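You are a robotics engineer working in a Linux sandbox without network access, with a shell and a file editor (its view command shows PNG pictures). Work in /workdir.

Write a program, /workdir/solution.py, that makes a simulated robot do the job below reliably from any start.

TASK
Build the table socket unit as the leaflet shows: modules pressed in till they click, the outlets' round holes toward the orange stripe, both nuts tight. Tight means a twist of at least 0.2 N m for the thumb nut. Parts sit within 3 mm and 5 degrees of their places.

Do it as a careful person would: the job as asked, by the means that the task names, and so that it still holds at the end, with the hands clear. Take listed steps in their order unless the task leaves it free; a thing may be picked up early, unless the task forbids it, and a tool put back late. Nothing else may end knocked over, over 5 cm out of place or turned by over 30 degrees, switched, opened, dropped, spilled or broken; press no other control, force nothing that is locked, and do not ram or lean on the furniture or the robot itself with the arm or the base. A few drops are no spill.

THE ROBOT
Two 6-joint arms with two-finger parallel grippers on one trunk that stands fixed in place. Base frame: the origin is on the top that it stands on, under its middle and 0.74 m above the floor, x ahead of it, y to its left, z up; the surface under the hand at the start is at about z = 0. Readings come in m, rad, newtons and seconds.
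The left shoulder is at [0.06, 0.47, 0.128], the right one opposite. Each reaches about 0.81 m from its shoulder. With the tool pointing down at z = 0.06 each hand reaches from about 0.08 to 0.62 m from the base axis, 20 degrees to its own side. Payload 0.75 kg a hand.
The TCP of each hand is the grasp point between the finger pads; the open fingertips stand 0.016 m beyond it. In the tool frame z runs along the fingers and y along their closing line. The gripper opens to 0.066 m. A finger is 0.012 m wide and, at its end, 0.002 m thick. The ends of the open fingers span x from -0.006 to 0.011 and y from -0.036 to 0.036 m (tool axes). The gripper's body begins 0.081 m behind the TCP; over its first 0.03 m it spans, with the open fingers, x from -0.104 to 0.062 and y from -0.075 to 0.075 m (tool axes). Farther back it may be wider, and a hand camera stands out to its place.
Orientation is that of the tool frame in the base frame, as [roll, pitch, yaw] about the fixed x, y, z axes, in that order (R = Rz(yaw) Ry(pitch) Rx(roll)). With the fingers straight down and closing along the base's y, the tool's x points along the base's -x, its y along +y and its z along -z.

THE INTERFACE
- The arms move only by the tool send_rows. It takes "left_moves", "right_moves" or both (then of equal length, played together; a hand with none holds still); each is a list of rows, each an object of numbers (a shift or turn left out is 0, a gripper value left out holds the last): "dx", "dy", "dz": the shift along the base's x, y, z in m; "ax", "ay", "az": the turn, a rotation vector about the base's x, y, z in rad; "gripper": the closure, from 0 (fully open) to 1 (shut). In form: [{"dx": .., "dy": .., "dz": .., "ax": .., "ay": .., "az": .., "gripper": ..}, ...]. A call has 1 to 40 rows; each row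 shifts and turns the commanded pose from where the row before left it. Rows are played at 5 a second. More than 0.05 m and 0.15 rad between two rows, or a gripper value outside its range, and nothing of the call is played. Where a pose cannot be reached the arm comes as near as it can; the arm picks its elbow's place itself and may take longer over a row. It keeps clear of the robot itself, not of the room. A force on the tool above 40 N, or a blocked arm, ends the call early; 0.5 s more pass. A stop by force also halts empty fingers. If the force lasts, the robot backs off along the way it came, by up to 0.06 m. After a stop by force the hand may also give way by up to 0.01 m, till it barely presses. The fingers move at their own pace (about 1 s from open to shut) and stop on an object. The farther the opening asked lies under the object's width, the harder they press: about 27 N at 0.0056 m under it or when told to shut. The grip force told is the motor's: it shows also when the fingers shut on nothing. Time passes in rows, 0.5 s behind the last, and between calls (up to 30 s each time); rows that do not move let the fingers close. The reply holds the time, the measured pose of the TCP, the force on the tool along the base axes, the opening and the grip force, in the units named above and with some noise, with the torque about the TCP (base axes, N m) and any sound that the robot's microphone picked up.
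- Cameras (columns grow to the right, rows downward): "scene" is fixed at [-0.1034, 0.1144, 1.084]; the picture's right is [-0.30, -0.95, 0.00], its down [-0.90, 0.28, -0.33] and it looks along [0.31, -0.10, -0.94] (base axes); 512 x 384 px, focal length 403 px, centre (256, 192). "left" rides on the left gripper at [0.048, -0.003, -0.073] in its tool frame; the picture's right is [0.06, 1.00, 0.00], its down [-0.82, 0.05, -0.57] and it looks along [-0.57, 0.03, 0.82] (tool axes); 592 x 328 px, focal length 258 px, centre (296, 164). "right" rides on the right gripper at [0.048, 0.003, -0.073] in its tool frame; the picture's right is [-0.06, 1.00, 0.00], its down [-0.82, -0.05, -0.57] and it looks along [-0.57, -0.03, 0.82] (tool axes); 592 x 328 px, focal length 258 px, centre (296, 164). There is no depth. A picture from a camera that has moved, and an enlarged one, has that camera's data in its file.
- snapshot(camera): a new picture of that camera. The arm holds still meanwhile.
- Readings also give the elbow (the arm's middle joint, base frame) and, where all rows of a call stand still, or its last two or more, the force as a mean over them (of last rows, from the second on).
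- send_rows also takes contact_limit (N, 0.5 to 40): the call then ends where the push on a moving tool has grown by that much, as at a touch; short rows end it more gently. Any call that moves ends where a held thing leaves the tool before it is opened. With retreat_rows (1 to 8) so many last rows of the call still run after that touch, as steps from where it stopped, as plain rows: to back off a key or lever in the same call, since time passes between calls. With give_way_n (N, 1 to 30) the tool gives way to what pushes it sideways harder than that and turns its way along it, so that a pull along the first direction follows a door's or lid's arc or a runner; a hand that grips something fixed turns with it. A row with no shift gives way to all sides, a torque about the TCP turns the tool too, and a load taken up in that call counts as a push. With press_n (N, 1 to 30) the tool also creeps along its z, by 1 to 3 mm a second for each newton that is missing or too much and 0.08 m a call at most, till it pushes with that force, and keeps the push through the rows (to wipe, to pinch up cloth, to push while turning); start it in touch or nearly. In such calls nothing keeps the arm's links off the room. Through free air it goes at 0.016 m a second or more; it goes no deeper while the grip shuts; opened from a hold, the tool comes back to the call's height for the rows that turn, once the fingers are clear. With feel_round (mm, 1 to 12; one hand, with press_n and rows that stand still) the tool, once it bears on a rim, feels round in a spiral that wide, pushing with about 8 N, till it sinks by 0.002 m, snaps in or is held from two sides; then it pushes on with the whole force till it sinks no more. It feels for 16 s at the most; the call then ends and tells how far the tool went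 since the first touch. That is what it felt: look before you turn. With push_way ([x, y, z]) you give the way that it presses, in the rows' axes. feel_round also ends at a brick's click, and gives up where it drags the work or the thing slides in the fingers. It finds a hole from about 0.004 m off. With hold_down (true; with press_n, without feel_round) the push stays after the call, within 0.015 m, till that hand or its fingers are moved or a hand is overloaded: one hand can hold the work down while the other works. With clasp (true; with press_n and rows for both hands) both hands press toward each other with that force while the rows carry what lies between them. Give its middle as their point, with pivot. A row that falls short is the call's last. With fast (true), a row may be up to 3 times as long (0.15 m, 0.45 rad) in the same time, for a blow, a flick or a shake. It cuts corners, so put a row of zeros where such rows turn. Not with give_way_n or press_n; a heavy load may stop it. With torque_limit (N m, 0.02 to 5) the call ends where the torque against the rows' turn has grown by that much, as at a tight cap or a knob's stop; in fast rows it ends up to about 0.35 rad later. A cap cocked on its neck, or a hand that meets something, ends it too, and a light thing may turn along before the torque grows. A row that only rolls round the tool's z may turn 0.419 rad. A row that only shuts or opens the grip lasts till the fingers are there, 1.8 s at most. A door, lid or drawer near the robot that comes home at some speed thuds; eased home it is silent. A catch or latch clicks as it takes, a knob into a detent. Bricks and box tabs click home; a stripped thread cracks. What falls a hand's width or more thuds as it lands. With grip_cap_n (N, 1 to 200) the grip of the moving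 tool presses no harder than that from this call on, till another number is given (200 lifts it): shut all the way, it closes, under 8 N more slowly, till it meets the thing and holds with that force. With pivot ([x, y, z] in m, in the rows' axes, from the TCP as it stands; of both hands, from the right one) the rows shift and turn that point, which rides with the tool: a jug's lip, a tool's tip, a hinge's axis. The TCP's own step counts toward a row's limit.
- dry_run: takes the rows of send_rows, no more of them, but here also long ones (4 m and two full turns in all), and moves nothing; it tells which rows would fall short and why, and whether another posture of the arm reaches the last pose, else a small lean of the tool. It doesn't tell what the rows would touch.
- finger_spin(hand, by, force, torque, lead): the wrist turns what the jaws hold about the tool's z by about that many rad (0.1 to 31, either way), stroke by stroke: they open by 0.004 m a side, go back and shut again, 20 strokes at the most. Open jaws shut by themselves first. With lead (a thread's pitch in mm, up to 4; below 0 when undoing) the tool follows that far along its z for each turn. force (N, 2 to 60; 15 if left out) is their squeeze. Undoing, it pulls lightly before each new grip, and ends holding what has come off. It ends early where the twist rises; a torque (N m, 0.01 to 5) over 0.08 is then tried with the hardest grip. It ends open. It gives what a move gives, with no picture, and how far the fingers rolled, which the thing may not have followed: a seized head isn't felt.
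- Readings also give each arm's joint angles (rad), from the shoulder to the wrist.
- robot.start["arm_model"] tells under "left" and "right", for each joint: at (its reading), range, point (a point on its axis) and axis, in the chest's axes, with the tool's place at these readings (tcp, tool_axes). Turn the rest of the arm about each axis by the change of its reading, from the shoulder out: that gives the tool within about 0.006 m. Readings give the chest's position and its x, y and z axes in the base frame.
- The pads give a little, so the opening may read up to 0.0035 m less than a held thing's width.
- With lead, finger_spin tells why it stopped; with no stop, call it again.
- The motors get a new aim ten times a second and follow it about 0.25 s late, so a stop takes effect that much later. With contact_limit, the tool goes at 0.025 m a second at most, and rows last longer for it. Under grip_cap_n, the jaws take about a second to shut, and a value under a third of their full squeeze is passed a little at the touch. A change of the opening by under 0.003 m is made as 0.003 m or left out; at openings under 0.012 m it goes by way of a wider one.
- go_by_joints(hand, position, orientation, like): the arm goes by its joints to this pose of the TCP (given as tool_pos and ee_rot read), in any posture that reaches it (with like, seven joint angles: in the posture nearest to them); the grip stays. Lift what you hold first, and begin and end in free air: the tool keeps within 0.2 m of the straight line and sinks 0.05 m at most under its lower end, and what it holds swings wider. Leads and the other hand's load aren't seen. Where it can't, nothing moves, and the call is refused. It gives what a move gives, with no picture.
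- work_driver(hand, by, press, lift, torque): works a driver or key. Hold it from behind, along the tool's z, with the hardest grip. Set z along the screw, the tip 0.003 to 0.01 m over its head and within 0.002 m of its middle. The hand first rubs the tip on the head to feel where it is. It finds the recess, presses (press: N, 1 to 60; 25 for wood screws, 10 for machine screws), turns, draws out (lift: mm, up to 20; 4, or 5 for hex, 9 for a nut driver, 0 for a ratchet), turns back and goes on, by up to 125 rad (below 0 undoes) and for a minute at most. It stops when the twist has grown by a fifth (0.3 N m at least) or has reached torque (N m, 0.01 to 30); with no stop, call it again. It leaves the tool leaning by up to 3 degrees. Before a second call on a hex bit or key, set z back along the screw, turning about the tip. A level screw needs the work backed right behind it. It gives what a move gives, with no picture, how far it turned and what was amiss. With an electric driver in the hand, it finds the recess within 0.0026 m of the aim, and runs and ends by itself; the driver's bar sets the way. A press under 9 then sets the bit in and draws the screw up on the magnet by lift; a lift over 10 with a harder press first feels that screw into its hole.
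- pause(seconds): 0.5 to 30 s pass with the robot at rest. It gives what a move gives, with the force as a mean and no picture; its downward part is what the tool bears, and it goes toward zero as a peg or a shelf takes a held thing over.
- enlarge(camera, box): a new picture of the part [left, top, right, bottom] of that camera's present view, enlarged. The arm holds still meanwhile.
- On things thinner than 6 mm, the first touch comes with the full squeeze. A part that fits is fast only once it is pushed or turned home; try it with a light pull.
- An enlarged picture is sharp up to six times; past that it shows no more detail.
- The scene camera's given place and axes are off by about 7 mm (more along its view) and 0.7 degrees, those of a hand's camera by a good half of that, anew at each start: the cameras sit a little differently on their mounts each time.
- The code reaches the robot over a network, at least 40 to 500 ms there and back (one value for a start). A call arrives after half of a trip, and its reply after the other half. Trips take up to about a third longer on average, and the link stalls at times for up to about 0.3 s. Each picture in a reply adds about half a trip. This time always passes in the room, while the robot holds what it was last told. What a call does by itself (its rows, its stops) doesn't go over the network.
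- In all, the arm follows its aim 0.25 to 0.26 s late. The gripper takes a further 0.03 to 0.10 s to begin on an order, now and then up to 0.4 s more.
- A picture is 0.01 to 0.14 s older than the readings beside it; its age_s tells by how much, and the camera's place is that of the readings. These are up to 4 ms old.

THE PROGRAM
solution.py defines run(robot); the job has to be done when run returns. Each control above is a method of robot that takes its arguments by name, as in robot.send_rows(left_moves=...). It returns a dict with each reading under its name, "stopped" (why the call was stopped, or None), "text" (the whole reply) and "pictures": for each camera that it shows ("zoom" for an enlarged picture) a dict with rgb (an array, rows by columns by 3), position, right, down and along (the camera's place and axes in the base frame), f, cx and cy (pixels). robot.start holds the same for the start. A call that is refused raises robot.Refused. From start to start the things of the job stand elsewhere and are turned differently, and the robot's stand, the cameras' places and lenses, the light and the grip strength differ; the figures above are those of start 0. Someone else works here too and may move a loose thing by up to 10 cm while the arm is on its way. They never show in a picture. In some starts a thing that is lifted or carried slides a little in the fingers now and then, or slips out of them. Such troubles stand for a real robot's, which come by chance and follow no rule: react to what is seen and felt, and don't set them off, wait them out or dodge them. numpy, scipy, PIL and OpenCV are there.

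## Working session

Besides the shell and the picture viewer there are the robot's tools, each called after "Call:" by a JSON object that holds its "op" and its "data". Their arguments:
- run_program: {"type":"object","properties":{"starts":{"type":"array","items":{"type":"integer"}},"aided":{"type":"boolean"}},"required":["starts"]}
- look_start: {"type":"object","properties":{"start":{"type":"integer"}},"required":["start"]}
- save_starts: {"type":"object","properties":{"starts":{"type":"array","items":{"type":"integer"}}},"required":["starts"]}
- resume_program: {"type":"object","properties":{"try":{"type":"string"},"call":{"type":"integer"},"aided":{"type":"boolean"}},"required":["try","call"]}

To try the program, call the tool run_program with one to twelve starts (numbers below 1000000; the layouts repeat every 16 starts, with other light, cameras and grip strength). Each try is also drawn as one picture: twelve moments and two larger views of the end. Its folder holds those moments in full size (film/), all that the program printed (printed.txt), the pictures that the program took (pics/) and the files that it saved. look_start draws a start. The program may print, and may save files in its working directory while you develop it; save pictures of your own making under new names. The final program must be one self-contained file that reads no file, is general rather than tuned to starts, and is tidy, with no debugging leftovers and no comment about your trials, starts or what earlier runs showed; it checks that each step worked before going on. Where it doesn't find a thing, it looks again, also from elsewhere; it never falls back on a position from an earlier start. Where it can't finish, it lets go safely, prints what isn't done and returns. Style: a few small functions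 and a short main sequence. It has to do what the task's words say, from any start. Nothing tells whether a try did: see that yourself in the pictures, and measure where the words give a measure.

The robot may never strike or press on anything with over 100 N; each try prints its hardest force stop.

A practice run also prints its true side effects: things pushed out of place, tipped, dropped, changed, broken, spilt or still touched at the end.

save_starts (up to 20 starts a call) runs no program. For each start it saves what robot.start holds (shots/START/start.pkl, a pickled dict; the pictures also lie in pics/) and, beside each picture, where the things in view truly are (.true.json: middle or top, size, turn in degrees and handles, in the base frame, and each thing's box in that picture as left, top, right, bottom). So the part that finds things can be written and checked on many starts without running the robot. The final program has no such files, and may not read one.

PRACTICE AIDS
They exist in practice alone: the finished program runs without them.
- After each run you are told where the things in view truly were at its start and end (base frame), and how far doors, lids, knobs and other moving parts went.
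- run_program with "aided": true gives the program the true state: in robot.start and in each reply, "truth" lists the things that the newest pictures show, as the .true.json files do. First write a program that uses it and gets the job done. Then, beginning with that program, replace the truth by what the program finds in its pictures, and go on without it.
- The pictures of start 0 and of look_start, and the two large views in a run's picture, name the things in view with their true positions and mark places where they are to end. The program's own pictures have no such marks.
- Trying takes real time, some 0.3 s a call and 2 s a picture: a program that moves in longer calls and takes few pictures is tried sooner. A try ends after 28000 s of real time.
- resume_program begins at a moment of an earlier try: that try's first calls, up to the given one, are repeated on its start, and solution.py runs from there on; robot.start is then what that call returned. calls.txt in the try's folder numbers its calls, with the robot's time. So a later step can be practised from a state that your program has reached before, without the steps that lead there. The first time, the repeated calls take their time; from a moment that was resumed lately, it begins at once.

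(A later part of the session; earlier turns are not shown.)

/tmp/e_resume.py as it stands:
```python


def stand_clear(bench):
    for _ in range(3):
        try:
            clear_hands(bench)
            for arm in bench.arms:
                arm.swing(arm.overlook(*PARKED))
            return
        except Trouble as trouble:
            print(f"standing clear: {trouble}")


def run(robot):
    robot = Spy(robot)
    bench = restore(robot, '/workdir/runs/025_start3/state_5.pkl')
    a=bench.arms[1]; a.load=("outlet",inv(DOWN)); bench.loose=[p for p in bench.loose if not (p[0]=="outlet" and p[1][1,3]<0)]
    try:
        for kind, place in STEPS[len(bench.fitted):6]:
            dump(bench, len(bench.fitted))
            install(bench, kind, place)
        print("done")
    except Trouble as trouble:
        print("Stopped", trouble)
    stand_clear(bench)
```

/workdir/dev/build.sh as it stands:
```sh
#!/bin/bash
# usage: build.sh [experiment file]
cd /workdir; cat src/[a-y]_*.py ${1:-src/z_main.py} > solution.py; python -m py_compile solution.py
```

```bash
cd /workdir && cat src/d_arm.py
```

```text
# ---------------------------------------------------------------- moving

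JOINT_LOW = np.array([-2.9, -1.5, 0.3, -2.9, 0.3, -2.9])
JOINT_HIGH = np.array([2.9, 1.35, 2.8, 2.9, 2.1, 2.9])
ELBOW_CRANK = 0.196                                       # the upper arm's angle to the line shoulder - elbow
HAND_CORNERS = np.array([*product((-104, -20, 62), (-75, 0, 75), (-81, -111)), (75, 0, -60), (0, 0, -200)]) * MM
STIFFNESS = np.array([200, 250, 300, 80, 80, 80])        # of the joints, in N m per rad
WALL_Y, WORK_TOP, CARRY_HEIGHT = -0.59, 0.05, 0.125
MAST_RADIUS, FOOT_RADIUS, FOOT_TOP = 0.04, 0.092, 0.182   # the camera's mast and the arm's own foot
LEANS = radians([0, 8, -8, 15, -15, 22, -22, 29, -29, 36, -36])
FULL_OPENING, FINGERTIPS = 66 * MM, shift(x=3.3 * MM, z=16 * MM)
ROW_KEYS = ("dx", "dy", "dz", "ax", "ay", "az")


def camera_pose(picture):
    pose = shift(*picture["position"])
    pose[:3, :3] = Rotation.from_matrix(np.array([picture[k] for k in ("right", "down", "along")]).T).as_matrix()
    return pose


class Arm:
    """One arm with its gripper and camera. Poses in and out are true ones, not the motors' readings."""

    def __init__(self, robot, side):
        self.robot, self.side, self.outward = robot, side, 1 if side == "left" else -1
        model = robot.start["arm_model"][side]
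        joints = np.array([*np.array(model["point"])[[1, 3, 5]], model["tcp"]]) + robot.start["chest position"]
        self.shoulder, self.links = joints[0], norm(np.diff(joints, axis=0), axis=1)
        self.zero, self.lag, self.leaflet = np.zeros(6), np.zeros(6), (0.5, 0.0)
        self.load = None                                  # kind and pose in the tool frame of what it holds
        self.read(robot.start)
        self.mount = self.rough_mount = inv(self.pose) @ camera_pose(robot.start["pictures"][side])

    def forward(self, q):
        upper, fore, hand = self.links
        return (shift(*self.shoulder) @ turn(z=q[0]) @ turn(y=q[1]) @ shift(z=upper) @ turn(y=q[2])
                @ pose_of([0, 0, fore, 0, 0, q[3]]) @ turn(y=q[4]) @ pose_of([0, 0, hand, 0, 0, q[5]]))

    def inverse(self, pose):
        """Joint angles for a tool pose, with the elbow up; the arm stretched where it is too far."""
        upper, fore, hand = self.links
        x, y, z = wrist = pose[:3, 3] - hand * pose[:3, 2] - self.shoulder
        elbow = np.arccos(np.clip((wrist @ wrist - upper ** 2 - fore ** 2) / (2 * upper * fore), -1, 1))
        waist = np.arctan2(y, x)
        shoulder = np.arctan2(np.hypot(x, y), z) - np.arctan2(fore * np.sin(elbow), upper + fore * np.cos(elbow))
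        rest = inv(turn(z=waist) @ turn(y=shoulder + elbow)) @ pose
        return np.array([waist, shoulder, elbow, np.arctan2(rest[1, 2], rest[0, 2]), tilt_of(rest),
                         np.arctan2(rest[2, 1], -rest[2, 0])])

    def slack(self, q):
        """How far friction keeps each joint behind its command; at the shoulder it grows with the reach."""
        reach = self.links[0] * np.sin(q[1]) + self.links[1] * np.sin(q[1] + q[2])
        return np.array([1.6, 26 * reach, 5.5, 1.8, 1.5, 1.5]) * 1e-3

    def wall_room(self, q):
        """Room between the wall and the elbow, which swings back when the hand works near the shoulder."""
        behind = self.links[0] * np.sin(ELBOW_CRANK - q[1]) + 0.02
        return self.shoulder[1] - behind * np.sin(q[0]) - 0.05 * np.cos(q[0]) - WALL_Y

    def strain(self, pose, floor=WORK_TOP):
        """How cramped a tool pose is: 0 with room all round, 1 at a joint's end or against something."""
        q, (x, y, z) = self.inverse(pose), apply(pose, HAND_CORNERS).T
        gaps = [self.wall_room(q), y.min() - WALL_Y, z.min() - floor, np.hypot(x, y).min() - MAST_RADIUS,
                np.maximum(np.hypot(x - self.shoulder[0], y - self.shoulder[1]) - FOOT_RADIUS, z - FOOT_TOP).min(),
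                np.maximum(self.leaflet[0] + 0.7 * z - x, abs(y - self.leaflet[1]) - 0.3).min()]
        room = np.r_[np.minimum(q - JOINT_LOW, JOINT_HIGH - q) / 0.25, np.array(gaps) / 0.02]
        return (np.maximum(1 - room, 0) ** 2).sum()

    def aim(self, point, back, lean=None, roll=0.0):
        """A pose with the fingers pointing at a point from some way back; leaning, by default, no more than needed."""
        if lean is None:
            poses = [self.aim(point, back, lean, roll) for lean in LEANS]
            return poses[np.argmin([self.strain(pose) + lean ** 2 for pose, lean in zip(poses, LEANS)])]
        outward = np.arctan2(*(point - self.shoulder)[1::-1])
        return shift(*point) @ turn(z=outward) @ turn(y=pi - lean) @ pose_of([0, 0, -back, 0, 0, roll])

    def overlook(self, x, aside, z, lean):
        """A pose over this arm's side of the table with the camera looking ahead."""
        return shift(x, aside * self.outward, z) @ turn(y=pi - lean)

    def read(self, reply):
        pose = shift(*reply[self.side + "_tool_pos"])
        pose[:3, :3] = Rotation.from_euler("xyz", reply[self.side + "_ee_rot"]).as_matrix()
        self.q, self.opening = self.inverse(pose), reply[self.side + "_width"]
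        self.force = np.array(reply[self.side + "_ft_force"])
        return reply

    @property
    def pose(self):
        return self.forward(self.q + self.zero)

    def look(self, at_fingers=False):
        picture = self.robot.snapshot(camera=self.side)["pictures"][self.side]
        return View(picture, self.pose @ self.mount, self.pose, None if at_fingers else self.opening)

    def send(self, rows, **options):
        reply = self.read(self.robot.send_rows(**{self.side + "_moves": rows}, **options))
        if reply["stopped"]:
            self.lag = np.zeros(6)
            if not options or "left the tool" in reply["stopped"]:
                raise Trouble(reply["stopped"])
        return reply

    def follow(self, path, rest=1):
        """Goes through true joint angles, each command leading its joint by the friction's lag."""
        previous, command, rows = self.q, self.forward(self.q + self.lag), []
        for q in np.array(path) - self.zero:
            self.lag = np.where(abs(q - previous) > 3e-4, np.sign(q - previous) * self.slack(q), self.lag)
            step = step_between(command, self.forward(q + self.lag))
            count = int(max(norm(step[:3]) / 0.049, norm(step[3:]) / 0.148)) + 1
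            rows += [dict(zip(ROW_KEYS, (step / count).tolist()))] * count
            previous, command = q, self.forward(q + self.lag)
        rows += [{}] * rest
        report = "\n".join(self.send(rows[first:first + 40])["text"] for first in range(0, len(rows), 40))
        if distance(self.pose, self.forward(path[-1])) > 0.04:
            raise Trouble(f"the {self.side} arm fell short")
        return report

    def straight(self, goal, speed):
        start = self.pose
        step = vector_of(inv(start) @ goal)
        count = int(max(norm(step[:3]) / speed, norm(step[3:]) / 0.5) * 5) + 1
        return [self.inverse(start @ pose_of(step * k / count)) for k in range(count + 1)]

    def line(self, goal, speed=0.1):
        self.follow(self.straight(goal, speed)[1:])

    def swing(self, goal):
        """Goes up to the carrying height, across by the joints and down to a pose."""
        start, end = self.q + self.zero, self.inverse(goal)
        count = int(max(abs(end - start).max() / 0.11, norm(step_between(self.pose, goal)[:3]) / 0.035)) + 1
        path = []
        for pose in map(self.forward, np.linspace(start, end, count + 1)):
            pose = shift(z=max(0, CARRY_HEIGHT - pose[2, 3])) @ pose
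            while self.wall_room(self.inverse(pose)) < 0.01:
                pose = shift(x=2 * MM) @ pose
            while self.inverse(pose)[2] < JOINT_LOW[2] + 0.1:
                pose = shift(*(self.shoulder - pose[:3, 3])[:2] / 200) @ pose
            path.append(self.inverse(pose))
        self.follow(path + [end], rest=2)

    def push(self, goal, force):
        """Goes to a pose, bears on it with a force and comes back; gives the robot's report."""
        path = self.straight(goal, 0.03)
        tips = [(self.forward(path[-1] + step) @ FINGERTIPS)[:3, 3] for step in np.eye(7, 6, -1) * 1e-4]
        lead = (np.array(tips[1:]) - tips[0]) / 1e-4 @ force / STIFFNESS
        path += [path[-1] + lead * share for share in (0.25, 0.5, 0.75, 1, 1, 1)]
        return self.follow(path + path[::-2])

    def feel_in(self, way, force, radius):
        """Presses what it holds along a way and feels round for the opening."""
        reply = self.send([{}] * 2, press_n=force, push_way=way.tolist(), feel_round=radius)
        if not reply["stopped"]:
            self.send([dict(zip(ROW_KEYS, (way * MM).tolist()))] * 8, contact_limit=0.5)

    def spin(self, angle, torque):
        """Screws down what lies between the fingers, and ends with them open."""
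        self.load, self.lag = None, np.zeros(6)
        self.read(self.robot.finger_spin(hand=self.side, by=float(angle), lead=THREAD_PITCH, torque=torque))

    def twist(self, torque):
        """Grips and turns in small steps, up to a torque; gives the most that the wrist felt twice in a row."""
        axis, felt, borne = self.pose[:3, 2], [0.0], 0.0
        self.grip(0)
        while borne < torque and len(felt) < (20 if borne > 0.1 else 5):
            reply = self.send([dict(zip(ROW_KEYS[3:], (0.02 * axis).tolist())), {}, {}])
            felt.append(-axis @ reply[self.side + "_wrist_torque"])
            borne = max(borne, min(felt[-2:]))
        log("   twist", np.array(felt))
        return borne

    def grip(self, opening):
        self.send([{"gripper": float(np.clip(1 - opening / FULL_OPENING, 0, 1))}])

    def let_go(self, margin):
        self.load = None
        self.grip(self.opening + margin)
```

```bash
cd /workdir && cat src/i_job.py src/z_main.py
```

```text
# ---------------------------------------------------------------- building the unit

# In mm over a part's place: where it is measured on its way down, the rest of that way, and where it counts as in.
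DESCENT = {**dict.fromkeys(MODULES, ((60, 38), (29, 20), 14)),
           "plate": ((48, 32, 24), (19, 12, 4, -1), 4), "nut": ((48, 23), (15, 11, 7), 12)}
STEPS = ([(kind, shift(x * MM, y * MM, MODULE_TOP * MM)) for kind, (x, y) in zip(LEAFLET, BAYS)]
         + [("plate", shift(z=PLATE_TOP * MM))] + [("nut", shift(x * MM, 0, NUT_TOP * MM)) for x in STUDS])
ATTEMPTS = 10
TIGHT, FIRM = 0.23, 0.29        # N m at the wrist: what is asked for with the joint's friction, and what is aimed at


def is_in(kind, offset):
    """Whether a part with this offset from its place is in its bay or on its studs."""
    angle = tilt_of(offset) / 1.5 if kind == "nut" else norm(vector_of(offset)[3:])
    return (norm(offset[:2, 3]) < 3 * MM and -3.5 < offset[2, 3] / MM < DESCENT[kind][2]
            and angle < (0.04 if kind == "plate" else 0.13))


def load_offset(bench, arm, place):
    """Measures the load and the housing in one picture; None if the housing is not where it was."""
    view = check_load(arm)
    kind, held = arm.load
    if bench.housing_in(view, SHAPES[kind].at(view.tool @ held).solids):
        log("   at", show(inv(bench.housing @ place) @ view.tool @ held))
        return inv(bench.housing @ place) @ view.tool @ held


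def lower(bench, arm, place):
    """Brings the load down into its place; tells whether it went in."""
    def over(height):
        return bench.housing @ place @ shift(z=height * MM) @ inv(arm.load[1])

    kind = arm.load[0]
    looks, rest, _ = DESCENT[kind]
    bench.move(arm, over(looks[0]))
    for height in (*looks[1:], rest[0]):
        if load_offset(bench, arm, place) is None:
            bench.find_housing(arm)
            return False
        if placing_cost(bench, arm, kind, place, inv(arm.load[1])) > 3:
            raise Trouble(f"the {kind} has to be taken anew")
        arm.line(over(height), speed=0.03)
    for height in rest[1:]:
        arm.line(over(height), speed=0.03)
    if kind != "plate":
        arm.feel_in(-bench.housing[:3, 2], *((6, 3) if kind == "nut" else (9, 4)))
    offset = load_offset(bench, arm, place)
    return offset is not None and is_in(kind, offset)


def bring_in(bench, kind, place):
    """Gets a part into its place, by way of the board if it has to be turned or regrasped; gives the arm."""
    for _ in range(8):
        pose = bench.find_plate() if kind == "plate" else bench.find(kind, bench.housing @ place)
        if kind == "nut" and distance(pose, bench.housing @ place) < 0.03 and inspect(bench, kind, place):
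            raise Trouble("the nut is on its stud already")
        arm, grasp, margin, direct = plan_grasp(bench, kind, pose, place)
        log(arm.side, show(inv(DOWN) @ grasp), margin, direct, show(pose))
        take(bench, arm, kind, pose, grasp, margin)
        for _ in range(3 * direct):
            same = min(places_for(kind, place), key=lambda p: placing_cost(bench, arm, kind, p, inv(arm.load[1])))
            if lower(bench, arm, same):
                return arm
        set_down(bench, arm, (bench.housing @ place)[:3, 3])
    raise Trouble(f"the {kind} does not go in")


def withdraw(bench, arm, margin):
    """Lets go and lifts the hand off the unit."""
    arm.let_go(margin)
    arm.line(shift(*bench.housing[:3, 2] * 0.032) @ arm.pose, speed=0.05)
    arm.grip(FULL_OPENING)


def inspect(bench, kind, place):
    """Looks at a place from close by. If its part is in, gives the arm, its grasp and the height over the seat."""
    def cost(option):
        arm, grasp = option
        way = abs(arm.inverse(bench.housing @ place @ grasp) - arm.q).max()
        return placing_cost(bench, arm, kind, place, grasp) + 0.08 * way + RANDOM.random() * bench.doubt

    for _ in range(3):
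        target = bench.housing @ place
        arm, grasp = min(product(bench.arms, grasps(kind, target)), key=cost)
        view = bench.view_from(arm, target @ shift(z=0.039) @ grasp)
        if bench.housing_in(view, SHAPES[kind].at(target).solids):
            target, sigma = bench.housing @ place, spread([1, 1, 3], [1.5, 1.5, 10 if kind == "nut" else 1.5])
            pose, score = best_fit(view, SHAPES[kind], [target @ shift(z=z) for z in (0, 0, 0.004, 0.008)], sigma,
                                   bench.unit.at(bench.housing).solids)
            offset = inv(target) @ pose
            log("   seat", show(offset), round(score, 2))
            return (arm, grasp, offset[2, 3]) if score > FAIR + 0.08 and is_in(kind, offset) else None
        bench.find_housing(arm)
    return None


def confirm(bench, kind, place):
    seen = inspect(bench, kind, place)
    if not seen:
        raise Trouble(f"the {kind} does not sit in its place")
    return seen


def press_home(bench, kind, place):
    """Presses a module with the shut fingertips till it clicks."""
    arm, _, height = confirm(bench, kind, place)
    for force in (21, 26, 31):
        top = bench.housing @ place
        goal = shift(*(top - arm.pose @ FINGERTIPS)[:3, 3]) @ arm.pose
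        arm.grip(0)
        arm.line(shift(*top[:3, 2] * 0.016) @ goal, speed=0.05)
        clicked = "snap" in arm.push(goal, -force * top[:3, 2])
        arm.line(shift(*top[:3, 2] * 0.03) @ goal)
        arm.grip(FULL_OPENING)
        arm, _, height = confirm(bench, kind, place)
        if clicked and height < 4.5 * MM:
            return
    if height > 3 * MM:
        raise Trouble(f"the {kind} did not click")


def tighten(bench, kind, place):
    """Spins a nut down its stud till it is on the plate and bears the twist."""
    for _ in range(8):
        arm, grasp, height = confirm(bench, kind, place)
        tool = bench.housing @ place @ shift(z=max(0, height)) @ grasp
        arm.grip(WIDTH[kind] + 0.008)
        arm.line(tool @ shift(z=-0.02))
        arm.line(tool, speed=0.04)
        tight = height < 2.5 * MM and arm.twist(FIRM) > TIGHT
        if not tight:
            arm.spin(np.clip(2 * pi * height / (THREAD_PITCH * MM), 0, 22) + 9, FIRM)
        withdraw(bench, arm, 0.008)
        if tight:
            return confirm(bench, kind, place)
    raise Trouble("the nut does not come tight")


def install(bench, kind, place):
    """Builds in one part. After a mishap it may be in its place already."""
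    if not (bench.doubt and inspect(bench, kind, place)):
        arm = bring_in(bench, kind, place)
        if kind == "nut":
            arm.spin(20, FIRM)
        withdraw(bench, arm, 0.0045 if kind in MODULES else 0.01)
    {"plate": confirm, "nut": tighten}.get(kind, press_home)(bench, kind, place)
    bench.note_built_in(kind, place)


def stand_clear(bench):
    for arm in bench.arms:
        arm.swing(arm.overlook(*PARKED))


def persist(bench, step, *arguments):
    """Takes a step, with empty hands, till it works out; tells whether it did."""
    for attempt in range(ATTEMPTS):
        bench.doubt = 0.08 * attempt
        log("=====", arguments[0] if arguments else step.__name__, attempt)
        try:
            clear_hands(bench)
            step(bench, *arguments)
            return True
        except (Trouble, ValueError, bench.robot.Refused) as trouble:
            log("TROUBLE", trouble)
            print(f"Mishap: {trouble}")
    return False


def run(robot):
    robot = Spy(robot)  # dev
    bench = Bench(robot)
    if persist(bench, Bench.get_bearings):
        for kind, place in STEPS:
            dump(bench, len(bench.fitted))  # dev
            if not persist(bench, install, kind, place):
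                break
    persist(bench, stand_clear)
    undone = [kind for kind, _ in STEPS[len(bench.fitted):]]
    print(f"Not built in: {', '.join(undone)}." if undone else "The socket unit is built.")
```

```bash
cd /workdir && cat src/g_bench.py src/a_base.py
```

```text
# ---------------------------------------------------------------- what is where

GOOD, FAIR = 0.7, 0.5                # scores from which a fit is believed: anywhere, and where it is expected
SURVEY = [(0.16, 0.05, 0.24, -0.35), (0.32, 0.05, 0.24, 0), (0.2, 0.17, 0.24, -0.35),       # x, |y|, z, lean
          (0.28, 0.25, 0.24, -0.35), (0.24, 0.37, 0.24, -0.35), (0.32, 0.41, 0.24, -0.2)]
MIDDLE = [(0.18, 0.05, 0.24, -0.15), (0.28, 0.08, 0.24, -0.1), (0.22, 0.18, 0.24, -0.2), (0.14, 0.1, 0.24, -0.2)]
FOOTPRINT = block(0, 0, 60, 280, 125, 100)         # the room over and under the housing's top or the plate
PARKED = (0.3, 0.45, 0.25, -0.25)
CALIBRATION = [(0.03, 0.14, 0.1, 1.1), (0.02, 0.12, 0.5, 0), (0.06, 0.12, 0.05, -1.2), (0, 0.11, 0.4, 2.4)]


def gap(points, solids):
    """The least distance from points to solids."""
    solids = np.array(solids)
    beyond = np.maximum(abs(apply(inv(solids), points)) - 1, 0) * norm(solids[:, None, :3, :3], axis=2)
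    return norm(beyond, axis=2).min()


class Bench:
    """The two arms and what is known of the kit."""

    def __init__(self, robot):
        self.robot, self.arms = robot, [Arm(robot, side) for side in ("left", "right")]
        self.housing = self.plate = self.board = None
        self.doubt = 0.0          # grows with failures, and makes for other choices
        self.fitted = []          # kind and pose in the housing's frame of what is built in
        self.loose = []           # kind, pose and score of the modules and nuts lying about

    @property
    def unit(self):
        """The shape of the housing with all that is built into it."""
        return sum((SHAPES[kind].at(place) for kind, place in self.fitted), HOUSING)

    def obstacles(self, but=None):
        things = [(self.unit, self.housing), (PLATE, self.plate)] + [(SHAPES[part[0]], part[1]) for part in self.loose]
        return [pose @ solid for shape, pose in things if pose is not None and pose is not but
                for solid in shape.solids]

    def move(self, arm, goal):
        """Brings one arm to a pose, with the other one out of its way."""
        for other in self.arms:
            if other is not arm and other.pose[1, 3] * other.outward < 0.35 + max(0, goal[1, 3] * other.outward) / 2:
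                other.swing(other.overlook(*PARKED))
        step = step_between(arm.pose, goal)
        (arm.line if norm(step[:3]) < 0.025 and norm(step[3:]) < 0.15 else arm.swing)(goal)

    def view_from(self, arm, goal):
        self.move(arm, goal)
        return arm.look()

    def nearest_arm(self, point):
        return min(self.arms, key=lambda arm: norm(arm.shoulder - point))

    def find_housing(self, arm):
        """Looks over the middle of the table for the housing, with an empty hand; gives the view that shows it."""
        def likelihood(found):
            as_before = 0 if self.housing is None else found[0][:3, 0] @ self.housing[:3, 0]
            return found[1] + orange(view, found[0]) / 400 + 0.05 * as_before

        arm = next(other for other in (arm, *self.arms) if not other.load)
        for place in MIDDLE + SURVEY[:3]:
            view, pose, score = self.view_from(arm, arm.overlook(*place)), None, 0
            for guess in scan(view, self.unit, 0.047):
                found = fit_grid(view, self.unit, guess)
                if found[1] > max(FAIR, score):
                    pose, score = max(found, fit_grid(view, self.unit, found[0] @ turn(z=pi)), key=likelihood)
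                    log("   stripe", orange(view, pose), orange(view, pose @ turn(z=pi)), round(score, 2), show(pose))
                if score > GOOD:
                    break
            unmoved = self.fitted and score and (abs(step_between(self.housing, pose)) < spread(10, 3)).all()
            if score > GOOD - 0.05 * bool(self.fitted) or unmoved:
                self.housing = pose
                return view
        raise Trouble("the housing is not to be seen")

    def find_plate(self):
        """Looks for the plate: flat on the board, on the housing, or leaning on it."""
        solids = self.unit.at(self.housing).solids
        for place, arm in zip(MIDDLE * 2, [self.arms[1]] * 4 + [self.arms[0]] * 4):
            view = self.view_from(arm, arm.overlook(*place))
            lies = (scan(view, PLATE, *lie) for lie in ((0.024, 0), (0.064, 0), (0.045, 0.35)))
            for guess in chain([] if self.plate is None else [self.plate], *lies):
                pose, score = fit_grid(view, PLATE, guess, solids)
                if score > GOOD + 0.1 - self.doubt / 5 and tilt_of(pose) < 0.5:
                    log("   plate", show(pose), round(score, 2))
                    self.plate = pose
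                    return pose
        raise Trouble("the plate is not to be seen")

    def housing_in(self, view, solids):
        """Measures the housing anew; tells whether it is still about where it was."""
        pose, score = fit_grid(view, self.unit, self.housing, solids)
        log("   H", show(inv(self.housing) @ pose), round(score, 2))
        if score < FAIR or distance(pose, self.housing) > 0.02:
            return False
        self.housing = pose
        return True

    def find_fingers(self, arm):
        """Corrects the camera's place on the hand by where it sees the fingertips."""
        for place in SURVEY[::-1] * 2:
            self.move(arm, arm.overlook(*place))
            view = arm.look(at_fingers=True)
            tool, score = best_fit(view, fingertips(arm.opening), [view.tool] * 4, spread(3, 0.3))
            if score > 0.75:
                arm.mount = arm.rough_mount = inv(tool) @ view.camera
                return
        raise Trouble(f"the {arm.side} camera does not show the fingertips")

    def sight_housing(self, arm):
        """Views of the housing from several postures of an arm, for its calibration."""
        view = self.find_housing(arm)
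        sightings = [(arm, arm.q, inv(view.camera) @ self.housing)]
        for aside, back, lean, roll in CALIBRATION:
            point = self.housing[:3, 3] + [0, aside * arm.outward, -0.01]
            view = self.view_from(arm, arm.aim(point, back, lean, -roll * arm.outward))
            pose, score = fit_grid(view, self.unit, self.housing)
            if score > GOOD:
                sightings.append((arm, arm.q, inv(view.camera) @ pose))
        return sightings

    def get_bearings(self):
        """Calibrates both arms on the housing, and finds the plate and the loose parts."""
        for arm in self.arms:
            self.find_fingers(arm)
        for _ in range(3):
            left, right = map(self.sight_housing, self.arms)
            self.housing, agree = calibrate(left + right, self.housing)
            if agree and min(len(left), len(right)) >= 4:
                break
        self.board = self.find_plate()[:3, 3] - [0.083, 0, 0.015]
        for arm in self.arms:
            arm.leaflet = self.board[:2] + [0.163, 0]
        self.survey()

    def can_lie(self, kind, pose):
        """Whether a loose part can be in this pose: not inside the kit nor, unless its colour proves it, in the air."""
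        kit = self.unit.at(self.housing) + (Shape() if self.plate is None else PLATE.at(self.plate))
        middle = middle_of(kind, pose)
        foot = middle[2] - half_height(kind, pose) - self.board[2]
        borne = foot < 0.015 or gap(middle[None], self.obstacles()) < 0.75 * WIDTH[kind] or kind in HUES
        return borne and foot > -0.025 and gap(middle[None], kit.solids) > 0.35 * HEIGHT[kind]

    def looks_right(self, view, kind, pose):
        """An upright module has to show its marks; so has an outlet on the plate, whose windows look like one."""
        on_plate = self.plate is not None and gap(middle_of(kind, pose)[None], [self.plate @ FOOTPRINT]) < 0.015
        needs_marks = kind != "nut" and upright(pose) or kind == "outlet" and on_plate and self.doubt < 0.1
        return colour_fits(view, kind, pose) and (not needs_marks or evidence(view, kind, pose) > 0.6)

    def note_parts(self, view, kind, fallen=False, near=None, reach=0):
        """Adds the parts that a view shows to the loose ones; of two in one place the likelier stays."""
        kit = [pose @ FOOTPRINT for pose in (self.housing, self.plate) if pose is not None]
        for point in spots(view, kind):
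            room, leaflet = gap(point[None], kit), point[:2] - self.arms[0].leaflet
            if (room < 0.008 and not fallen or near is not None and norm((point - near)[:2]) > reach
                    or leaflet[0] > 0.01 and abs(leaflet[1]) < 0.25):
                continue
            pose, score = fit_part(view, kind, point, self.unit.at(self.housing).solids, fallen)
            rivals = [part for part in self.loose if norm(middle_of(*part[:2]) - middle_of(kind, pose)) < 0.028]
            log("   part", kind, show(pose), round(score, 2), self.looks_right(view, kind, pose), self.can_lie(kind, pose), round(evidence(view, kind, pose), 2))
            if (score > GOOD - 0.08 * (kind == "nut" and fallen) and all(score > rival[2] for rival in rivals)
                    and (fallen or upright(pose)) and self.looks_right(view, kind, pose) and self.can_lie(kind, pose)):
                self.loose = [part for part in self.loose if not any(part is rival for rival in rivals)]
                self.loose.append((kind, pose, score))

    def survey(self, missing=None):
        """Notes all loose parts anew. For a missing one it looks more thoroughly, and from other places."""
        self.loose = []
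        for arm, places in zip(self.arms[::-1], (SURVEY, SURVEY[::-1])):
            for place in places:
                elsewhere = shift(*RANDOM.uniform(-0.025, 0.025, 2) * bool(missing))
                view = self.view_from(arm, elsewhere @ arm.overlook(*place))
                for kind in (*MODULES, "nut"):
                    self.note_parts(view, kind, fallen=kind == missing)

    def forget(self, pose):
        self.loose = [part for part in self.loose if part[1] is not pose]

    def note_built_in(self, kind, place):
        self.fitted.append((kind, place))
        self.loose = [part for part in self.loose if distance(part[1], self.housing @ place) > 0.03]
        self.plate = None if kind == "plate" else self.plate

    def look_near(self, kind, point, reach, back, roll):
        """The poses of parts that lie near a point and were not noted before, the likeliest first."""
        others, arm = list(self.loose), self.nearest_arm(point)
        view = self.view_from(arm, arm.aim(point, back, roll=roll) @ shift(x=(back - 0.09) / 2))
        self.note_parts(view, kind, True, point, reach)
        fresh = [part for part in self.loose if not any(part is other for other in others)]
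        return [part[1] for part in sorted(fresh, key=lambda part: norm(part[1][:3, 3] - point) - part[2])]

    def look_round(self, kind, pose):
        """A fallen part is easily mistaken: it has to show from a side, and from an end, which tells its top."""
        self.forget(pose)
        for angles in ((1.2, -1.2, pi - 1.2, pi + 1.2), (0, pi)):
            point, heading = middle_of(kind, pose), np.arctan2(pose[1, 2], pose[0, 2])
            arm = self.nearest_arm(point)
            places = [shift(*point) @ turn(z=heading + angle) @ turn(y=pi - 0.3) @ shift(z=-0.09) for angle in angles]
            view = self.view_from(arm, min(places, key=arm.strain))
            pose, score = fit_lying(view, kind, [pose] * 4, self.unit.at(self.housing).solids)
            log("   round", show(pose), round(score, 2), (middle_of(kind, pose) - point) / MM, round(evidence(view, kind, pose), 2))
            if score < FAIR + 0.08 or norm(middle_of(kind, pose) - point) > 0.012:
                return None
        self.loose.append((kind, pose, score))
        return pose

    def candidates(self, kind, wanted_at):
        """Where a loose part may be: as noted, near there, or anywhere on the table."""
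        for again in (False, True):
            if again:
                self.find_housing(self.arms[0])
                if self.plate is not None:
                    self.find_plate()
                self.survey(kind)
            noted = [(score < 0.78, distance(pose, wanted_at) + RANDOM.random() * self.doubt, pose)
                     for other, pose, score in self.loose if other == kind]
            for _, _, pose in sorted(noted):
                yield pose
                self.find_housing(self.nearest_arm(pose[:3, 3]))
                for roll in (0, 1.7, -1.7):
                    yield from self.look_near(kind, middle_of(kind, pose), 0.17, 0.18, roll)

    def find(self, kind, wanted_at):
        """The pose of a loose part, as seen from close by."""
        for noted, roll in zip(self.candidates(kind, wanted_at), cycle((0, 0.8, -0.8))):
            self.forget(noted)
            for pose in self.look_near(kind, middle_of(kind, noted), 0.03, 0.09, roll)[:1]:
                pose = pose if upright(pose) else self.look_round(kind, pose)
                if pose is not None:
                    return pose
        raise Trouble(f"no loose {kind} is to be seen")
"""Builds the table socket unit: eight modules, the face plate and two thumb nuts.

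Poses are 4 x 4 matrices in the base frame. A part's own frame lies in the middle of its top,
with z up. Every part is measured with the hand cameras right before it is taken or put in.
"""
from functools import cached_property
from itertools import chain, cycle, product
from operator import itemgetter

import cv2
import numpy as np
from numpy import pi, radians
from numpy.linalg import inv, norm
from scipy.optimize import least_squares
from scipy.spatial.transform import Rotation

MM = 1e-3
RANDOM = np.random.default_rng(0)


class Trouble(Exception):
    """A step did not work out."""


# ---------------------------------------------------------------- poses

def shift(x=0.0, y=0.0, z=0.0):
    return pose_of([x, y, z, 0, 0, 0])


def turn(x=0.0, y=0.0, z=0.0):
    return pose_of([0, 0, 0, x, y, z])


def pose_of(vector):
    """Pose, or stack of poses, from a shift and a rotation vector."""
    rows = np.array(vector, float).reshape(-1, 6)
    poses = np.tile(np.eye(4), (len(rows), 1, 1))
    poses[:, :3, :3], poses[:, :3, 3] = Rotation.from_rotvec(rows[:, 3:]).as_matrix(), rows[:, :3]
    return poses.reshape(np.shape(vector)[:-1] + (4, 4))


def vector_of(pose):
    return np.r_[pose[:3, 3], Rotation.from_matrix(pose[:3, :3]).as_rotvec()]


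def step_between(start, end):
    """Shift and turn, in base axes, that lead from one pose to another."""
    return np.r_[end[:3, 3] - start[:3, 3], vector_of(end @ inv(start))[3:]]


def apply(pose, points):
    return points @ np.swapaxes(pose[..., :3, :3], -1, -2) + pose[..., None, :3, 3]


def spread(mm, degrees, pose=np.eye(4)):
    """Uncertainty along and about the axes of a frame, for something with this pose in that frame."""
    return (np.array([np.ones(3) * mm * MM, np.ones(3) * radians(degrees)]) @ abs(pose[:3, :3])).ravel()


def distance(pose, other):
    return norm((pose - other)[:3, 3])


def tilt_of(pose):
    return np.arccos(np.clip(pose[2, 2], -1, 1))


DOWN = turn(y=pi)
```

```bash
cd /workdir && cat dev/lg.sh dev/calls.py dev/core.py dev/mk_resume.sh; ls runs | tail -15; grep -n -i "blocked\|TROUBLE\|=====" runs/036_start103/printed.txt | tail -40
```

```text
#!/bin/bash
# compact log: lg.sh run_dir
sed -E 's/; the commanded pose[^|]*//; s/the [a-z]* tool went since the first touch/went/; s/stops so far: [0-9]+, the hardest at [0-9]+ N( \| )?//; s/ \((left|right) hand\)//; s/it sank and bears again, or is held from two sides/SANK/; s/the force on the tool changed by as much as was asked/TOUCH/; s/the force on the tool passed its limit at ([0-9]+) N \(the readings are from after the stop\)/LIMIT \1/; s/stopped in row/row/; s/ +/ /g' $1/log.txt | grep -vE '# [0-9]+ send_rows ?$'
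import re,sys
def tab(d,a=0,b=10**9,only=None):
    t=open(d+'/replies.txt').read().split('## ')[1:]
    for k,c in enumerate(t):
        n=int(c.split()[0])
        if a<=n<=b and 'snapshot' not in c[:20] and 'enlarge' not in c[:20] and (only is None or only in c[:30] or (k+1<len(t) and only in t[k+1][:30])):
            side='left' if 'left' in c.split('\n')[0] else 'right'
            g=lambda k:(re.search(side+'_'+k+r': (.*)',c) or [0,''])[1]
            print(re.sub(r"[{}' ]|_moves|send_rows",'',c.split('\n')[0])[:34].ljust(34),re.search('clock: (.*)',c)[1],g('tool_pos'),g('ee_rot'),g('width'),g('ft_force'),g('joint angles')[-7:],' '.join(re.findall(r'(?:rolled|strokes|stopped): (.{1,24})',c)))
if __name__=='__main__':
    a=sys.argv
    tab(a[1],only=a[2]) if len(a)==3 else tab(a[1],int(a[2]),int(a[3]))
import glob,os,pickle,sys
for f in sorted(glob.glob('/workdir/src/[a-y]_*.py')): exec(compile(open(f).read(),f,'exec'))
class Fake:
    def __init__(s,start): s.start=start
def draw(v,T,shape,solids=(),sc=2,col=(0,0,255),im=None,mask=True):
    if im is None:
        rgb=v.rgb.copy()
        im=cv2.resize(rgb,None,fx=sc,fy=sc,interpolation=cv2.INTER_CUBIC)[...,::-1].copy()
        if mask:
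            cs,_=cv2.findContours(cv2.resize(v.free,None,fx=sc,fy=sc,interpolation=0),cv2.RETR_LIST,cv2.CHAIN_APPROX_SIMPLE); cv2.drawContours(im,cs,-1,(255,0,255),1)
    if shape is not None:
        e=v.visible(T,shape,solids)
        if len(e):
            px,n,ok=v.match(T,e,2); u=v.project(T,e)[0]; ok&=norm(px-u,axis=1)<1
            for p,o in zip(u,ok): cv2.circle(im,tuple(np.round((p+.5)*sc-.5).astype(int).tolist()),1,(0,255,0) if o else col,-1)
    return im
def tile(ims,cols,out,labels=None):
    h=max(i.shape[0] for i in ims); w=max(i.shape[1] for i in ims); C=np.zeros((-(-len(ims)//cols)*h,cols*w,3),np.uint8)
    for k,i in enumerate(ims):
        y,x=k//cols*h,k%cols*w; C[y:y+i.shape[0],x:x+i.shape[1]]=i
        if labels: cv2.putText(C,str(labels[k]),(x+3,y+i.shape[0]-6),0,.5,(0,255,255),1)
    cv2.imwrite(out,C)
np.set_printoptions(precision=2,suppress=True,linewidth=170)

def load(d):
    D=pickle.load(open(d+'/data.pkl','rb')); arms={h:Arm(Fake(D['start']),h) for h in ('left','right')}
    for s in D['shots']: s['pic']=dict(s['pic'],rgb=cv2.imdecode(s['pic']['rgb'],1))
    return D,arms
def view(arms,s,mask=True):
    a=arms[s['side']]; a.q=s['q']; a.opening=s['opening']
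    return View(s['pic'],a.pose@a.mount,a.pose,a.opening if mask else None)
def prep(d,verbose=False):
    D,arms=load(d); sight=[]; H=None
    for h in arms:
        S=[s for s in D['shots'] if s['side']==h]
        a=arms[h]; r=[]
        for s in S[:2]:
            v=view(arms,s,False); T,sc=best_fit(v,fingertips(a.opening),[a.pose]*3,spread(3,.3)); r.append((sc,inv(T)@v.camera))
        a.rough_mount=a.mount=max(r,key=lambda x:x[0])[1]
        v=view(arms,S[3]); n=0
        for g in ([] if H is None else [H])+list(scan(v,HOUSING,.047)):
            T,sc=fit_grid(v,HOUSING,g); n+=1
            if sc>.7: break
        log=[n,round(sc,2)]
        sight.append((a,a.q,inv(v.camera)@T)); H=calibrate(sight,T)
        for s in S[4:9]:
            v=view(arms,s); T,sc=fit_grid(v,HOUSING,H); log.append((round(norm(show(inv(H)@T)[:3])),round(sc,2)))
            sight.append((a,a.q,inv(v.camera)@T)); H=calibrate(sight,H)
        if verbose: print('  ',h,str(log).replace('np.float64',''))
    return D,arms,H
def cal(d):
    if not os.path.exists(d+'/cal2.pkl'):
        D,arms,H=prep(d); pickle.dump(({h:(a.zero,a.mount) for h,a in arms.items()},H),open(d+'/cal2.pkl','wb'))
    D,arms=load(d); c,H=pickle.load(open(d+'/cal2.pkl','rb'))
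    for h,a in arms.items(): a.zero,a.mount=c[h]
    return D,arms,H
def views(d):
    out={}
    with open(d+'/views.pkl','rb') as f:
        while True:
            try: s=pickle.load(f)
            except EOFError: break
            v=View(dict(rgb=cv2.imdecode(s['png'],1),f=s['f'],cx=s.get('c',(296,164))[0],cy=s.get('c',(296,164))[1]),s['camera'],s['tool'],s['opening']); v.s=s; out[s['n']]=v
    return out

def at(d,times):
    cl={}
    for l in open(d+'/replies.txt'):
        if l.startswith('##'): n=int(l.split()[1])
        if l.startswith('clock'): cl[n]=float(l.split()[1])
    V=views(d); return [V[min(V,key=lambda k:abs(cl.get(k-1,0)-t))] for t in times]
#!/bin/bash
# mk_resume.sh run_dir state_tag last_step(excl) 'extra python' ['module level python']
cd /workdir
sed -n '1,/^def run/p' src/z_main.py > /tmp/e_resume.py
cat >> /tmp/e_resume.py <<F
    robot = Spy(robot)
    bench = restore(robot, '/workdir/$1/state_$2.pkl')
    $4
    for kind, place in STEPS[len(bench.fitted):$3]:
        dump(bench, len(bench.fitted))
        if not persist(bench, install, kind, place): print('FAILED', kind); break
    persist(bench, stand_clear)
F
[ -n "$5" ] && { cat dev/chaos.py >> /tmp/e_resume.py; echo "$5" >> /tmp/e_resume.py; }
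bash dev/build.sh /tmp/e_resume.py
python -c "import pickle;print('call',pickle.load(open('$1/state_$2.pkl','rb'))['n'])"
033_start40
034_start44
035_start43
036_start101
036_start102
036_start103
036_start105
036_start107
036_start108
036_start109
036_start110
036_start111
036_start96
036_start97
036_start99
4:Mishap: stopped in row 3 (right hand): the arm was blocked (upper arm on something outside); the commanded pose is now the measured one
5:Mishap: stopped in row 3 (right hand): the arm was blocked (upper arm on something outside); the commanded pose is now the measured one
6:Mishap: stopped in row 3 (right hand): the arm was blocked (upper arm on something outside); the commanded pose is now the measured one
```

```bash
cd /workdir && bash dev/lg.sh runs/036_start103 | grep -n "" | sed -n '/===== nut/,$p' | cut -c1-220 | head -150
```

```text
381:[1032] ===== nut 0
382:[1039] part nut [473.71 241.24 27.94 -1.87 0.77 179.83] 0.76 True True 0.25
383:[1039] plan nut 0.0
384:[1039] left [ 0. 0. -4. 0. 0. 0.] 0.014 True [473.71 241.24 27.94 -1.87 0.77 179.83]
385:[1050] pregrasp [-0.33 -0.21 0.92 -0.54 -1.91 0. ] 0.77
386:[1059] held [-1.34 -0.09 0.35 -0.12 -0.09 0.51] 0.76 0.0259
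387:[1067] held [-0. -0.02 0.02 0.11 -0.08 0.46] 0.71 0.0259
388:[1067] H [ 0.33 -0.21 0.29 0.08 -0.12 0.02] 0.79
389:[1067] at [-0.93 4.52 52.34 0.89 3.25 0.13]
390:[1071] held [ 0.09 -0.01 -0.15 0.08 -0.08 -0.19] 0.74 0.0259
391:[1071] H [-0.08 0.1 -0.29 -0.03 0.11 -0.07] 0.82
392:[1071] at [-0.99 0.15 23.95 0. -0.27 0.16]
393:[1095] # 412 send_rows went: [0.0, 0.0004, -0.0005]
394:[1096] # 413 send_rows row 2: TOUCH
395:[1096] held [ 0.27 0.03 0.21 0.2 -0.61 0.39] 0.69 0.0259
396:[1096] H [-0.29 -0.29 0.34 -0.1 0.05 -0.11] 0.72
397:[1096] at [-0.33 0.09 8.11 0.53 -1.63 -0.6 ]
398:[1163] # 415 finger_spin fingers rolled: 18.326 | strokes: 7
399:[1174] H [-1.04 0. 0.16 0.14 -0. -0.04] 0.76
400:[1174] seat [ 0.09 0.24 4.43 -0.72 -0.73 3.09] 0.75
401:[1246] # 424 finger_spin fingers rolled: 17.977 | strokes: 7
402:[1257] H [-0.25 0.17 0.12 -0.09 -0.12 -0.04] 0.74
403:[1257] seat [ 0.01 0.29 1.24 -0.56 -0.66 5.86] 0.75
404:[1272] twist [0. 0.04 0.04 0.02 0.03]
405:[1287] # 438 finger_spin fingers rolled: 1.361 | strokes: 3 | stopped: the twist at the wrist rose to the torque asked for
406:[1296] H [ 0.23 -0.6 0.24 -0.09 0.02 -0.09] 0.76
407:[1296] seat [ 0. 0.18 0.78 -0.21 -0.62 -15.03] 0.71
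408:[1313] twist [0. 0.19 0.23 0.28 0.3 0.42]
409:[1319] H [-0.79 -0.37 -0.81 0.02 0.11 -0.02] 0.76
410:[1319] seat [ 0.06 0.21 0.73 -0.1 -0.65 -15.95] 0.72
411:[1319] ===== nut 0
412:[1332] part nut [ 207.06 -231.22 29.61 9.41 -23.67 62.98] 0.75 True True 0.25
413:[1332] plan nut 2.07
414:[1332] right [-2.85 0. -3.63 0. 15. 0. ] 0.014 False [ 207.06 -231.22 29.61 9.41 -23.67 62.98]
415:[1339] pregrasp [ 1.42 -0.25 -3.53 2.71 21.19 0.66] 0.81
416:[1339] TROUBLE the nut is no longer where it was
417:[1339] ===== nut 1
418:[1347] H [ 0.08 0.45 -0.06 0.17 0.27 -0.01] 0.79
419:[1347] seat [ 3.6 -5.11 -4.24 -0.43 2.14 -14.93] 0.35
420:[1354] part nut [ 207.59 -231.08 29.68 6.14 -22.67 92.88] 0.73 True True 0.25
421:[1354] plan nut 1.83
422:[1354] right [ -0. -0. -4. -0. -0. -180.] 0.014 True [ 207.59 -231.08 29.68 6.14 -22.67 92.88]
423:[1365] pregrasp [ 1.77 -0.12 -2.07 6.44 18.1 2.5 ] 0.73
424:[1365] TROUBLE the nut is no longer where it was
425:[1365] ===== nut 2
426:[1369] # 473 send_rows the right upper arm leant on something, up to 58 N | hardest press of base, trunk or arm so far: 58 N | stops so far: 1 | row 3: the arm was blocked (upper arm on something outside)
427:[1369] TROUBLE row 3: the arm was blocked (upper arm on something outside)
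428:[1369] ===== nut 3
429:[1370] # 474 send_rows hardest press of base, trunk or arm so far: 58 N | stops so far: 1
430:[1372] # 475 send_rows the right upper arm leant on something, up to 55 N | hardest press of base, trunk or arm so far: 58 N | stops so far: 2 | row 3: the arm was blocked (upper arm on something outside)
431:[1372] TROUBLE row 3: the arm was blocked (upper arm on something outside)
432:[1372] ===== nut 4
433:[1373] # 476 send_rows the right upper arm leant on something, up to 9 N | hardest press of base, trunk or arm so far: 58 N | stops so far: 2
434:[1375] # 477 send_rows the right upper arm leant on something, up to 56 N | hardest press of base, trunk or arm so far: 58 N | stops so far: 3 | row 3: the arm was blocked (upper arm on something outside)
435:[1375] TROUBLE row 3: the arm was blocked (upper arm on something outside)
436:[1375] ===== nut 5
437:[1382] # 478 send_rows the right upper arm leant on something, up to 8 N | hardest press of base, trunk or arm so far: 58 N | stops so far: 3
438:[1382] H [ 0.39 0.31 0.17 0.22 -0.23 -0.09] 0.8
439:[1382] seat [-1.44 -1.25 3.2 1.41 1.48 -6.69] 0.17
440:[1387] # 480 send_rows hardest press of base, trunk or arm so far: 58 N | stops so far: 3
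441:[1387] part nut [ 209.09 -228.56 25.6 4.23 3.82 -174.46] 0.71 True True 0.25
442:[1387] plan nut 0.04
443:[1387] right [ 0. 0. -4. 0. 0. 0.] 0.014 True [ 209.09 -228.56 25.6 4.23 3.82 -174.46]
444:[1398] # 482 send_rows hardest press of base, trunk or arm so far: 58 N | stops so far: 3
445:[1398] pregrasp [-0.01 0.1 1.31 1.47 -3.9 -0.26] 0.77
446:[1401] # 484 send_rows hardest press of base, trunk or arm so far: 58 N | stops so far: 3
447:[1403] # 485 send_rows hardest press of base, trunk or arm so far: 58 N | stops so far: 3
448:[1404] # 486 send_rows hardest press of base, trunk or arm so far: 58 N | stops so far: 3
449:[1406] # 487 send_rows hardest press of base, trunk or arm so far: 58 N | stops so far: 3
450:[1407] # 488 send_rows hardest press of base, trunk or arm so far: 58 N | stops so far: 3
451:[1407] held [-0.82 0.08 -0.39 0.06 0.41 -0.31] 0.75 0.0259
452:[1414] # 490 send_rows hardest press of base, trunk or arm so far: 58 N | stops so far: 3
453:[1414] held [-0.14 -0.08 0.04 0.28 -0.46 0.3 ] 0.77 0.0259
454:[1414] H [-0.38 -0.23 0.02 -0.17 0.16 0. ] 0.75
455:[1414] at [-0. 0.34 45.55 -0.25 1.38 0.2 ]
456:[1418] # 492 send_rows hardest press of base, trunk or arm so far: 58 N | stops so far: 3
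457:[1418] held [-0.03 0.03 0.03 -0. 0.08 -0.14] 0.72 0.0259
458:[1418] H [ 0.06 -0.05 0.05 -0.02 -0.05 0.04] 0.74
459:[1418] at [ 0.05 -0.14 23.46 0.12 0.28 0.13]
460:[1422] # 494 send_rows hardest press of base, trunk or arm so far: 58 N | stops so far: 3
461:[1424] # 495 send_rows hardest press of base, trunk or arm so far: 58 N | stops so far: 3
462:[1425] # 496 send_rows hardest press of base, trunk or arm so far: 58 N | stops so far: 3
463:[1442] # 497 send_rows went: [-0.0003, 0.0, -0.0003] | hardest press of base, trunk or arm so far: 58 N | stops so far: 3
464:[1444] # 498 send_rows hardest press of base, trunk or arm so far: 58 N | stops so far: 3 | row 2: TOUCH
465:[1444] held [-0. -0.02 -0.07 -0.2 -1.25 -0.76] 0.71 0.0259
466:[1444] H [-0.29 -0.19 -0.03 0.12 0. -0.05] 0.73
467:[1444] at [-0.62 -0.28 8.42 -0.73 -1.8 -0.15]
468:[1519] # 500 finger_spin hardest press of base, trunk or arm so far: 58 N | stops so far: 3 | fingers rolled: 15.708 | strokes: 6
469:[1520] # 501 send_rows hardest press of base, trunk or arm so far: 58 N | stops so far: 3
470:[1522] # 502 send_rows hardest press of base, trunk or arm so far: 58 N | stops so far: 3
471:[1523] # 503 send_rows hardest press of base, trunk or arm so far: 58 N | stops so far: 3
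472:[1531] # 504 send_rows hardest press of base, trunk or arm so far: 58 N | stops so far: 3
473:[1531] H [ 1. -2.38 -0.18 -0.04 0.04 -1.24] 0.77
474:[1531] seat [ 0.87 0.02 5.77 0.27 1.29 13.26] 0.73
475:[1536] # 506 send_rows hardest press of base, trunk or arm so far: 58 N | stops so far: 3
476:[1537] # 507 send_rows hardest press of base, trunk or arm so far: 58 N | stops so far: 3
477:[1539] # 508 send_rows hardest press of base, trunk or arm so far: 58 N | stops so far: 3
478:[1625] # 509 finger_spin hardest press of base, trunk or arm so far: 58 N | stops so far: 3 | fingers rolled: 18.85 | strokes: 7
479:[1626] # 510 send_rows hardest press of base, trunk or arm so far: 58 N | stops so far: 3
480:[1628] # 511 send_rows hardest press of base, trunk or arm so far: 58 N | stops so far: 3
481:[1629] # 512 send_rows hardest press of base, trunk or arm so far: 58 N | stops so far: 3
482:[1635] # 513 send_rows hardest press of base, trunk or arm so far: 58 N | stops so far: 3
483:[1635] H [ 1.17 -2.34 0.11 0.15 -0.4 -0.72] 0.72
484:[1635] seat [ 0.48 -0.28 1.13 0.97 1.36 -12.02] 0.77
485:[1639] # 515 send_rows hardest press of base, trunk or arm so far: 58 N | stops so far: 3
486:[1641] # 516 send_rows hardest press of base, trunk or arm so far: 58 N | stops so far: 3
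487:[1642] # 517 send_rows hardest press of base, trunk or arm so far: 58 N | stops so far: 3
488:[1644] # 518 send_rows hardest press of base, trunk or arm so far: 58 N | stops so far: 3
489:[1645] # 519 send_rows hardest press of base, trunk or arm so far: 58 N | stops so far: 3
490:[1647] # 520 send_rows hardest press of base, trunk or arm so far: 58 N | stops so far: 3
491:[1648] # 521 send_rows hardest press of base, trunk or arm so far: 58 N | stops so far: 3
492:[1650] # 522 send_rows hardest press of base, trunk or arm so far: 58 N | stops so far: 3
493:[1650] twist [0. 0.02 0.05 0.05 0.05]
494:[1689] # 523 finger_spin hardest press of base, trunk or arm so far: 58 N | stops so far: 3 | fingers rolled: 5.515 | strokes: 5 | stopped: the twist at the wrist rose to the torque asked for
495:[1690] # 524 send_rows hardest press of base, trunk or arm so far: 58 N | stops so far: 3
496:[1692] # 525 send_rows hardest press of base, trunk or arm so far: 58 N | stops so far: 3
497:[1693] # 526 send_rows hardest press of base, trunk or arm so far: 58 N | stops so far: 3
498:[1696] # 527 send_rows hardest press of base, trunk or arm so far: 58 N | stops so far: 3
499:[1696] H [-0.27 -0.31 -0.14 0.2 0.23 -0.81] 0.77
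500:[1696] seat [ 0.66 0.44 0.85 0.18 1.25 -15.39] 0.75
501:[1700] # 529 send_rows hardest press of base, trunk or arm so far: 58 N | stops so far: 3
502:[1702] # 530 send_rows hardest press of base, trunk or arm so far: 58 N | stops so far: 3
503:[1703] # 531 send_rows hardest press of base, trunk or arm so far: 58 N | stops so far: 3
504:[1705] # 532 send_rows hardest press of base, trunk or arm so far: 58 N | stops so far: 3
505:[1706] # 533 send_rows hardest press of base, trunk or arm so far: 58 N | stops so far: 3
506:[1708] # 534 send_rows hardest press of base, trunk or arm so far: 58 N | stops so far: 3
507:[1709] # 535 send_rows hardest press of base, trunk or arm so far: 58 N | stops so far: 3
508:[1711] # 536 send_rows hardest press of base, trunk or arm so far: 58 N | stops so far: 3
509:[1711] twist [0. 0.12 0.26 0.39 0.41]
510:[1712] # 537 send_rows hardest press of base, trunk or arm so far: 58 N | stops so far: 3
511:[1714] # 538 send_rows hardest press of base, trunk or arm so far: 58 N | stops so far: 3
512:[1716] # 539 send_rows hardest press of base, trunk or arm so far: 58 N | stops so far: 3
513:[1720] # 540 send_rows hardest press of base, trunk or arm so far: 58 N | stops so far: 3
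514:[1720] H [-0.03 -0.57 -0.05 -0.59 0.21 0.13] 0.79
515:[1720] seat [ 0.67 0.08 0.82 0.96 2.32 13.14] 0.72
516:[1720] ===== stand_clear 0
517:[1724] # 542 send_rows hardest press of base, trunk or arm so far: 58 N | stops so far: 3
518:[1731] # 543 send_rows hardest press of base, trunk or arm so far: 58 N | stops so far: 3
```

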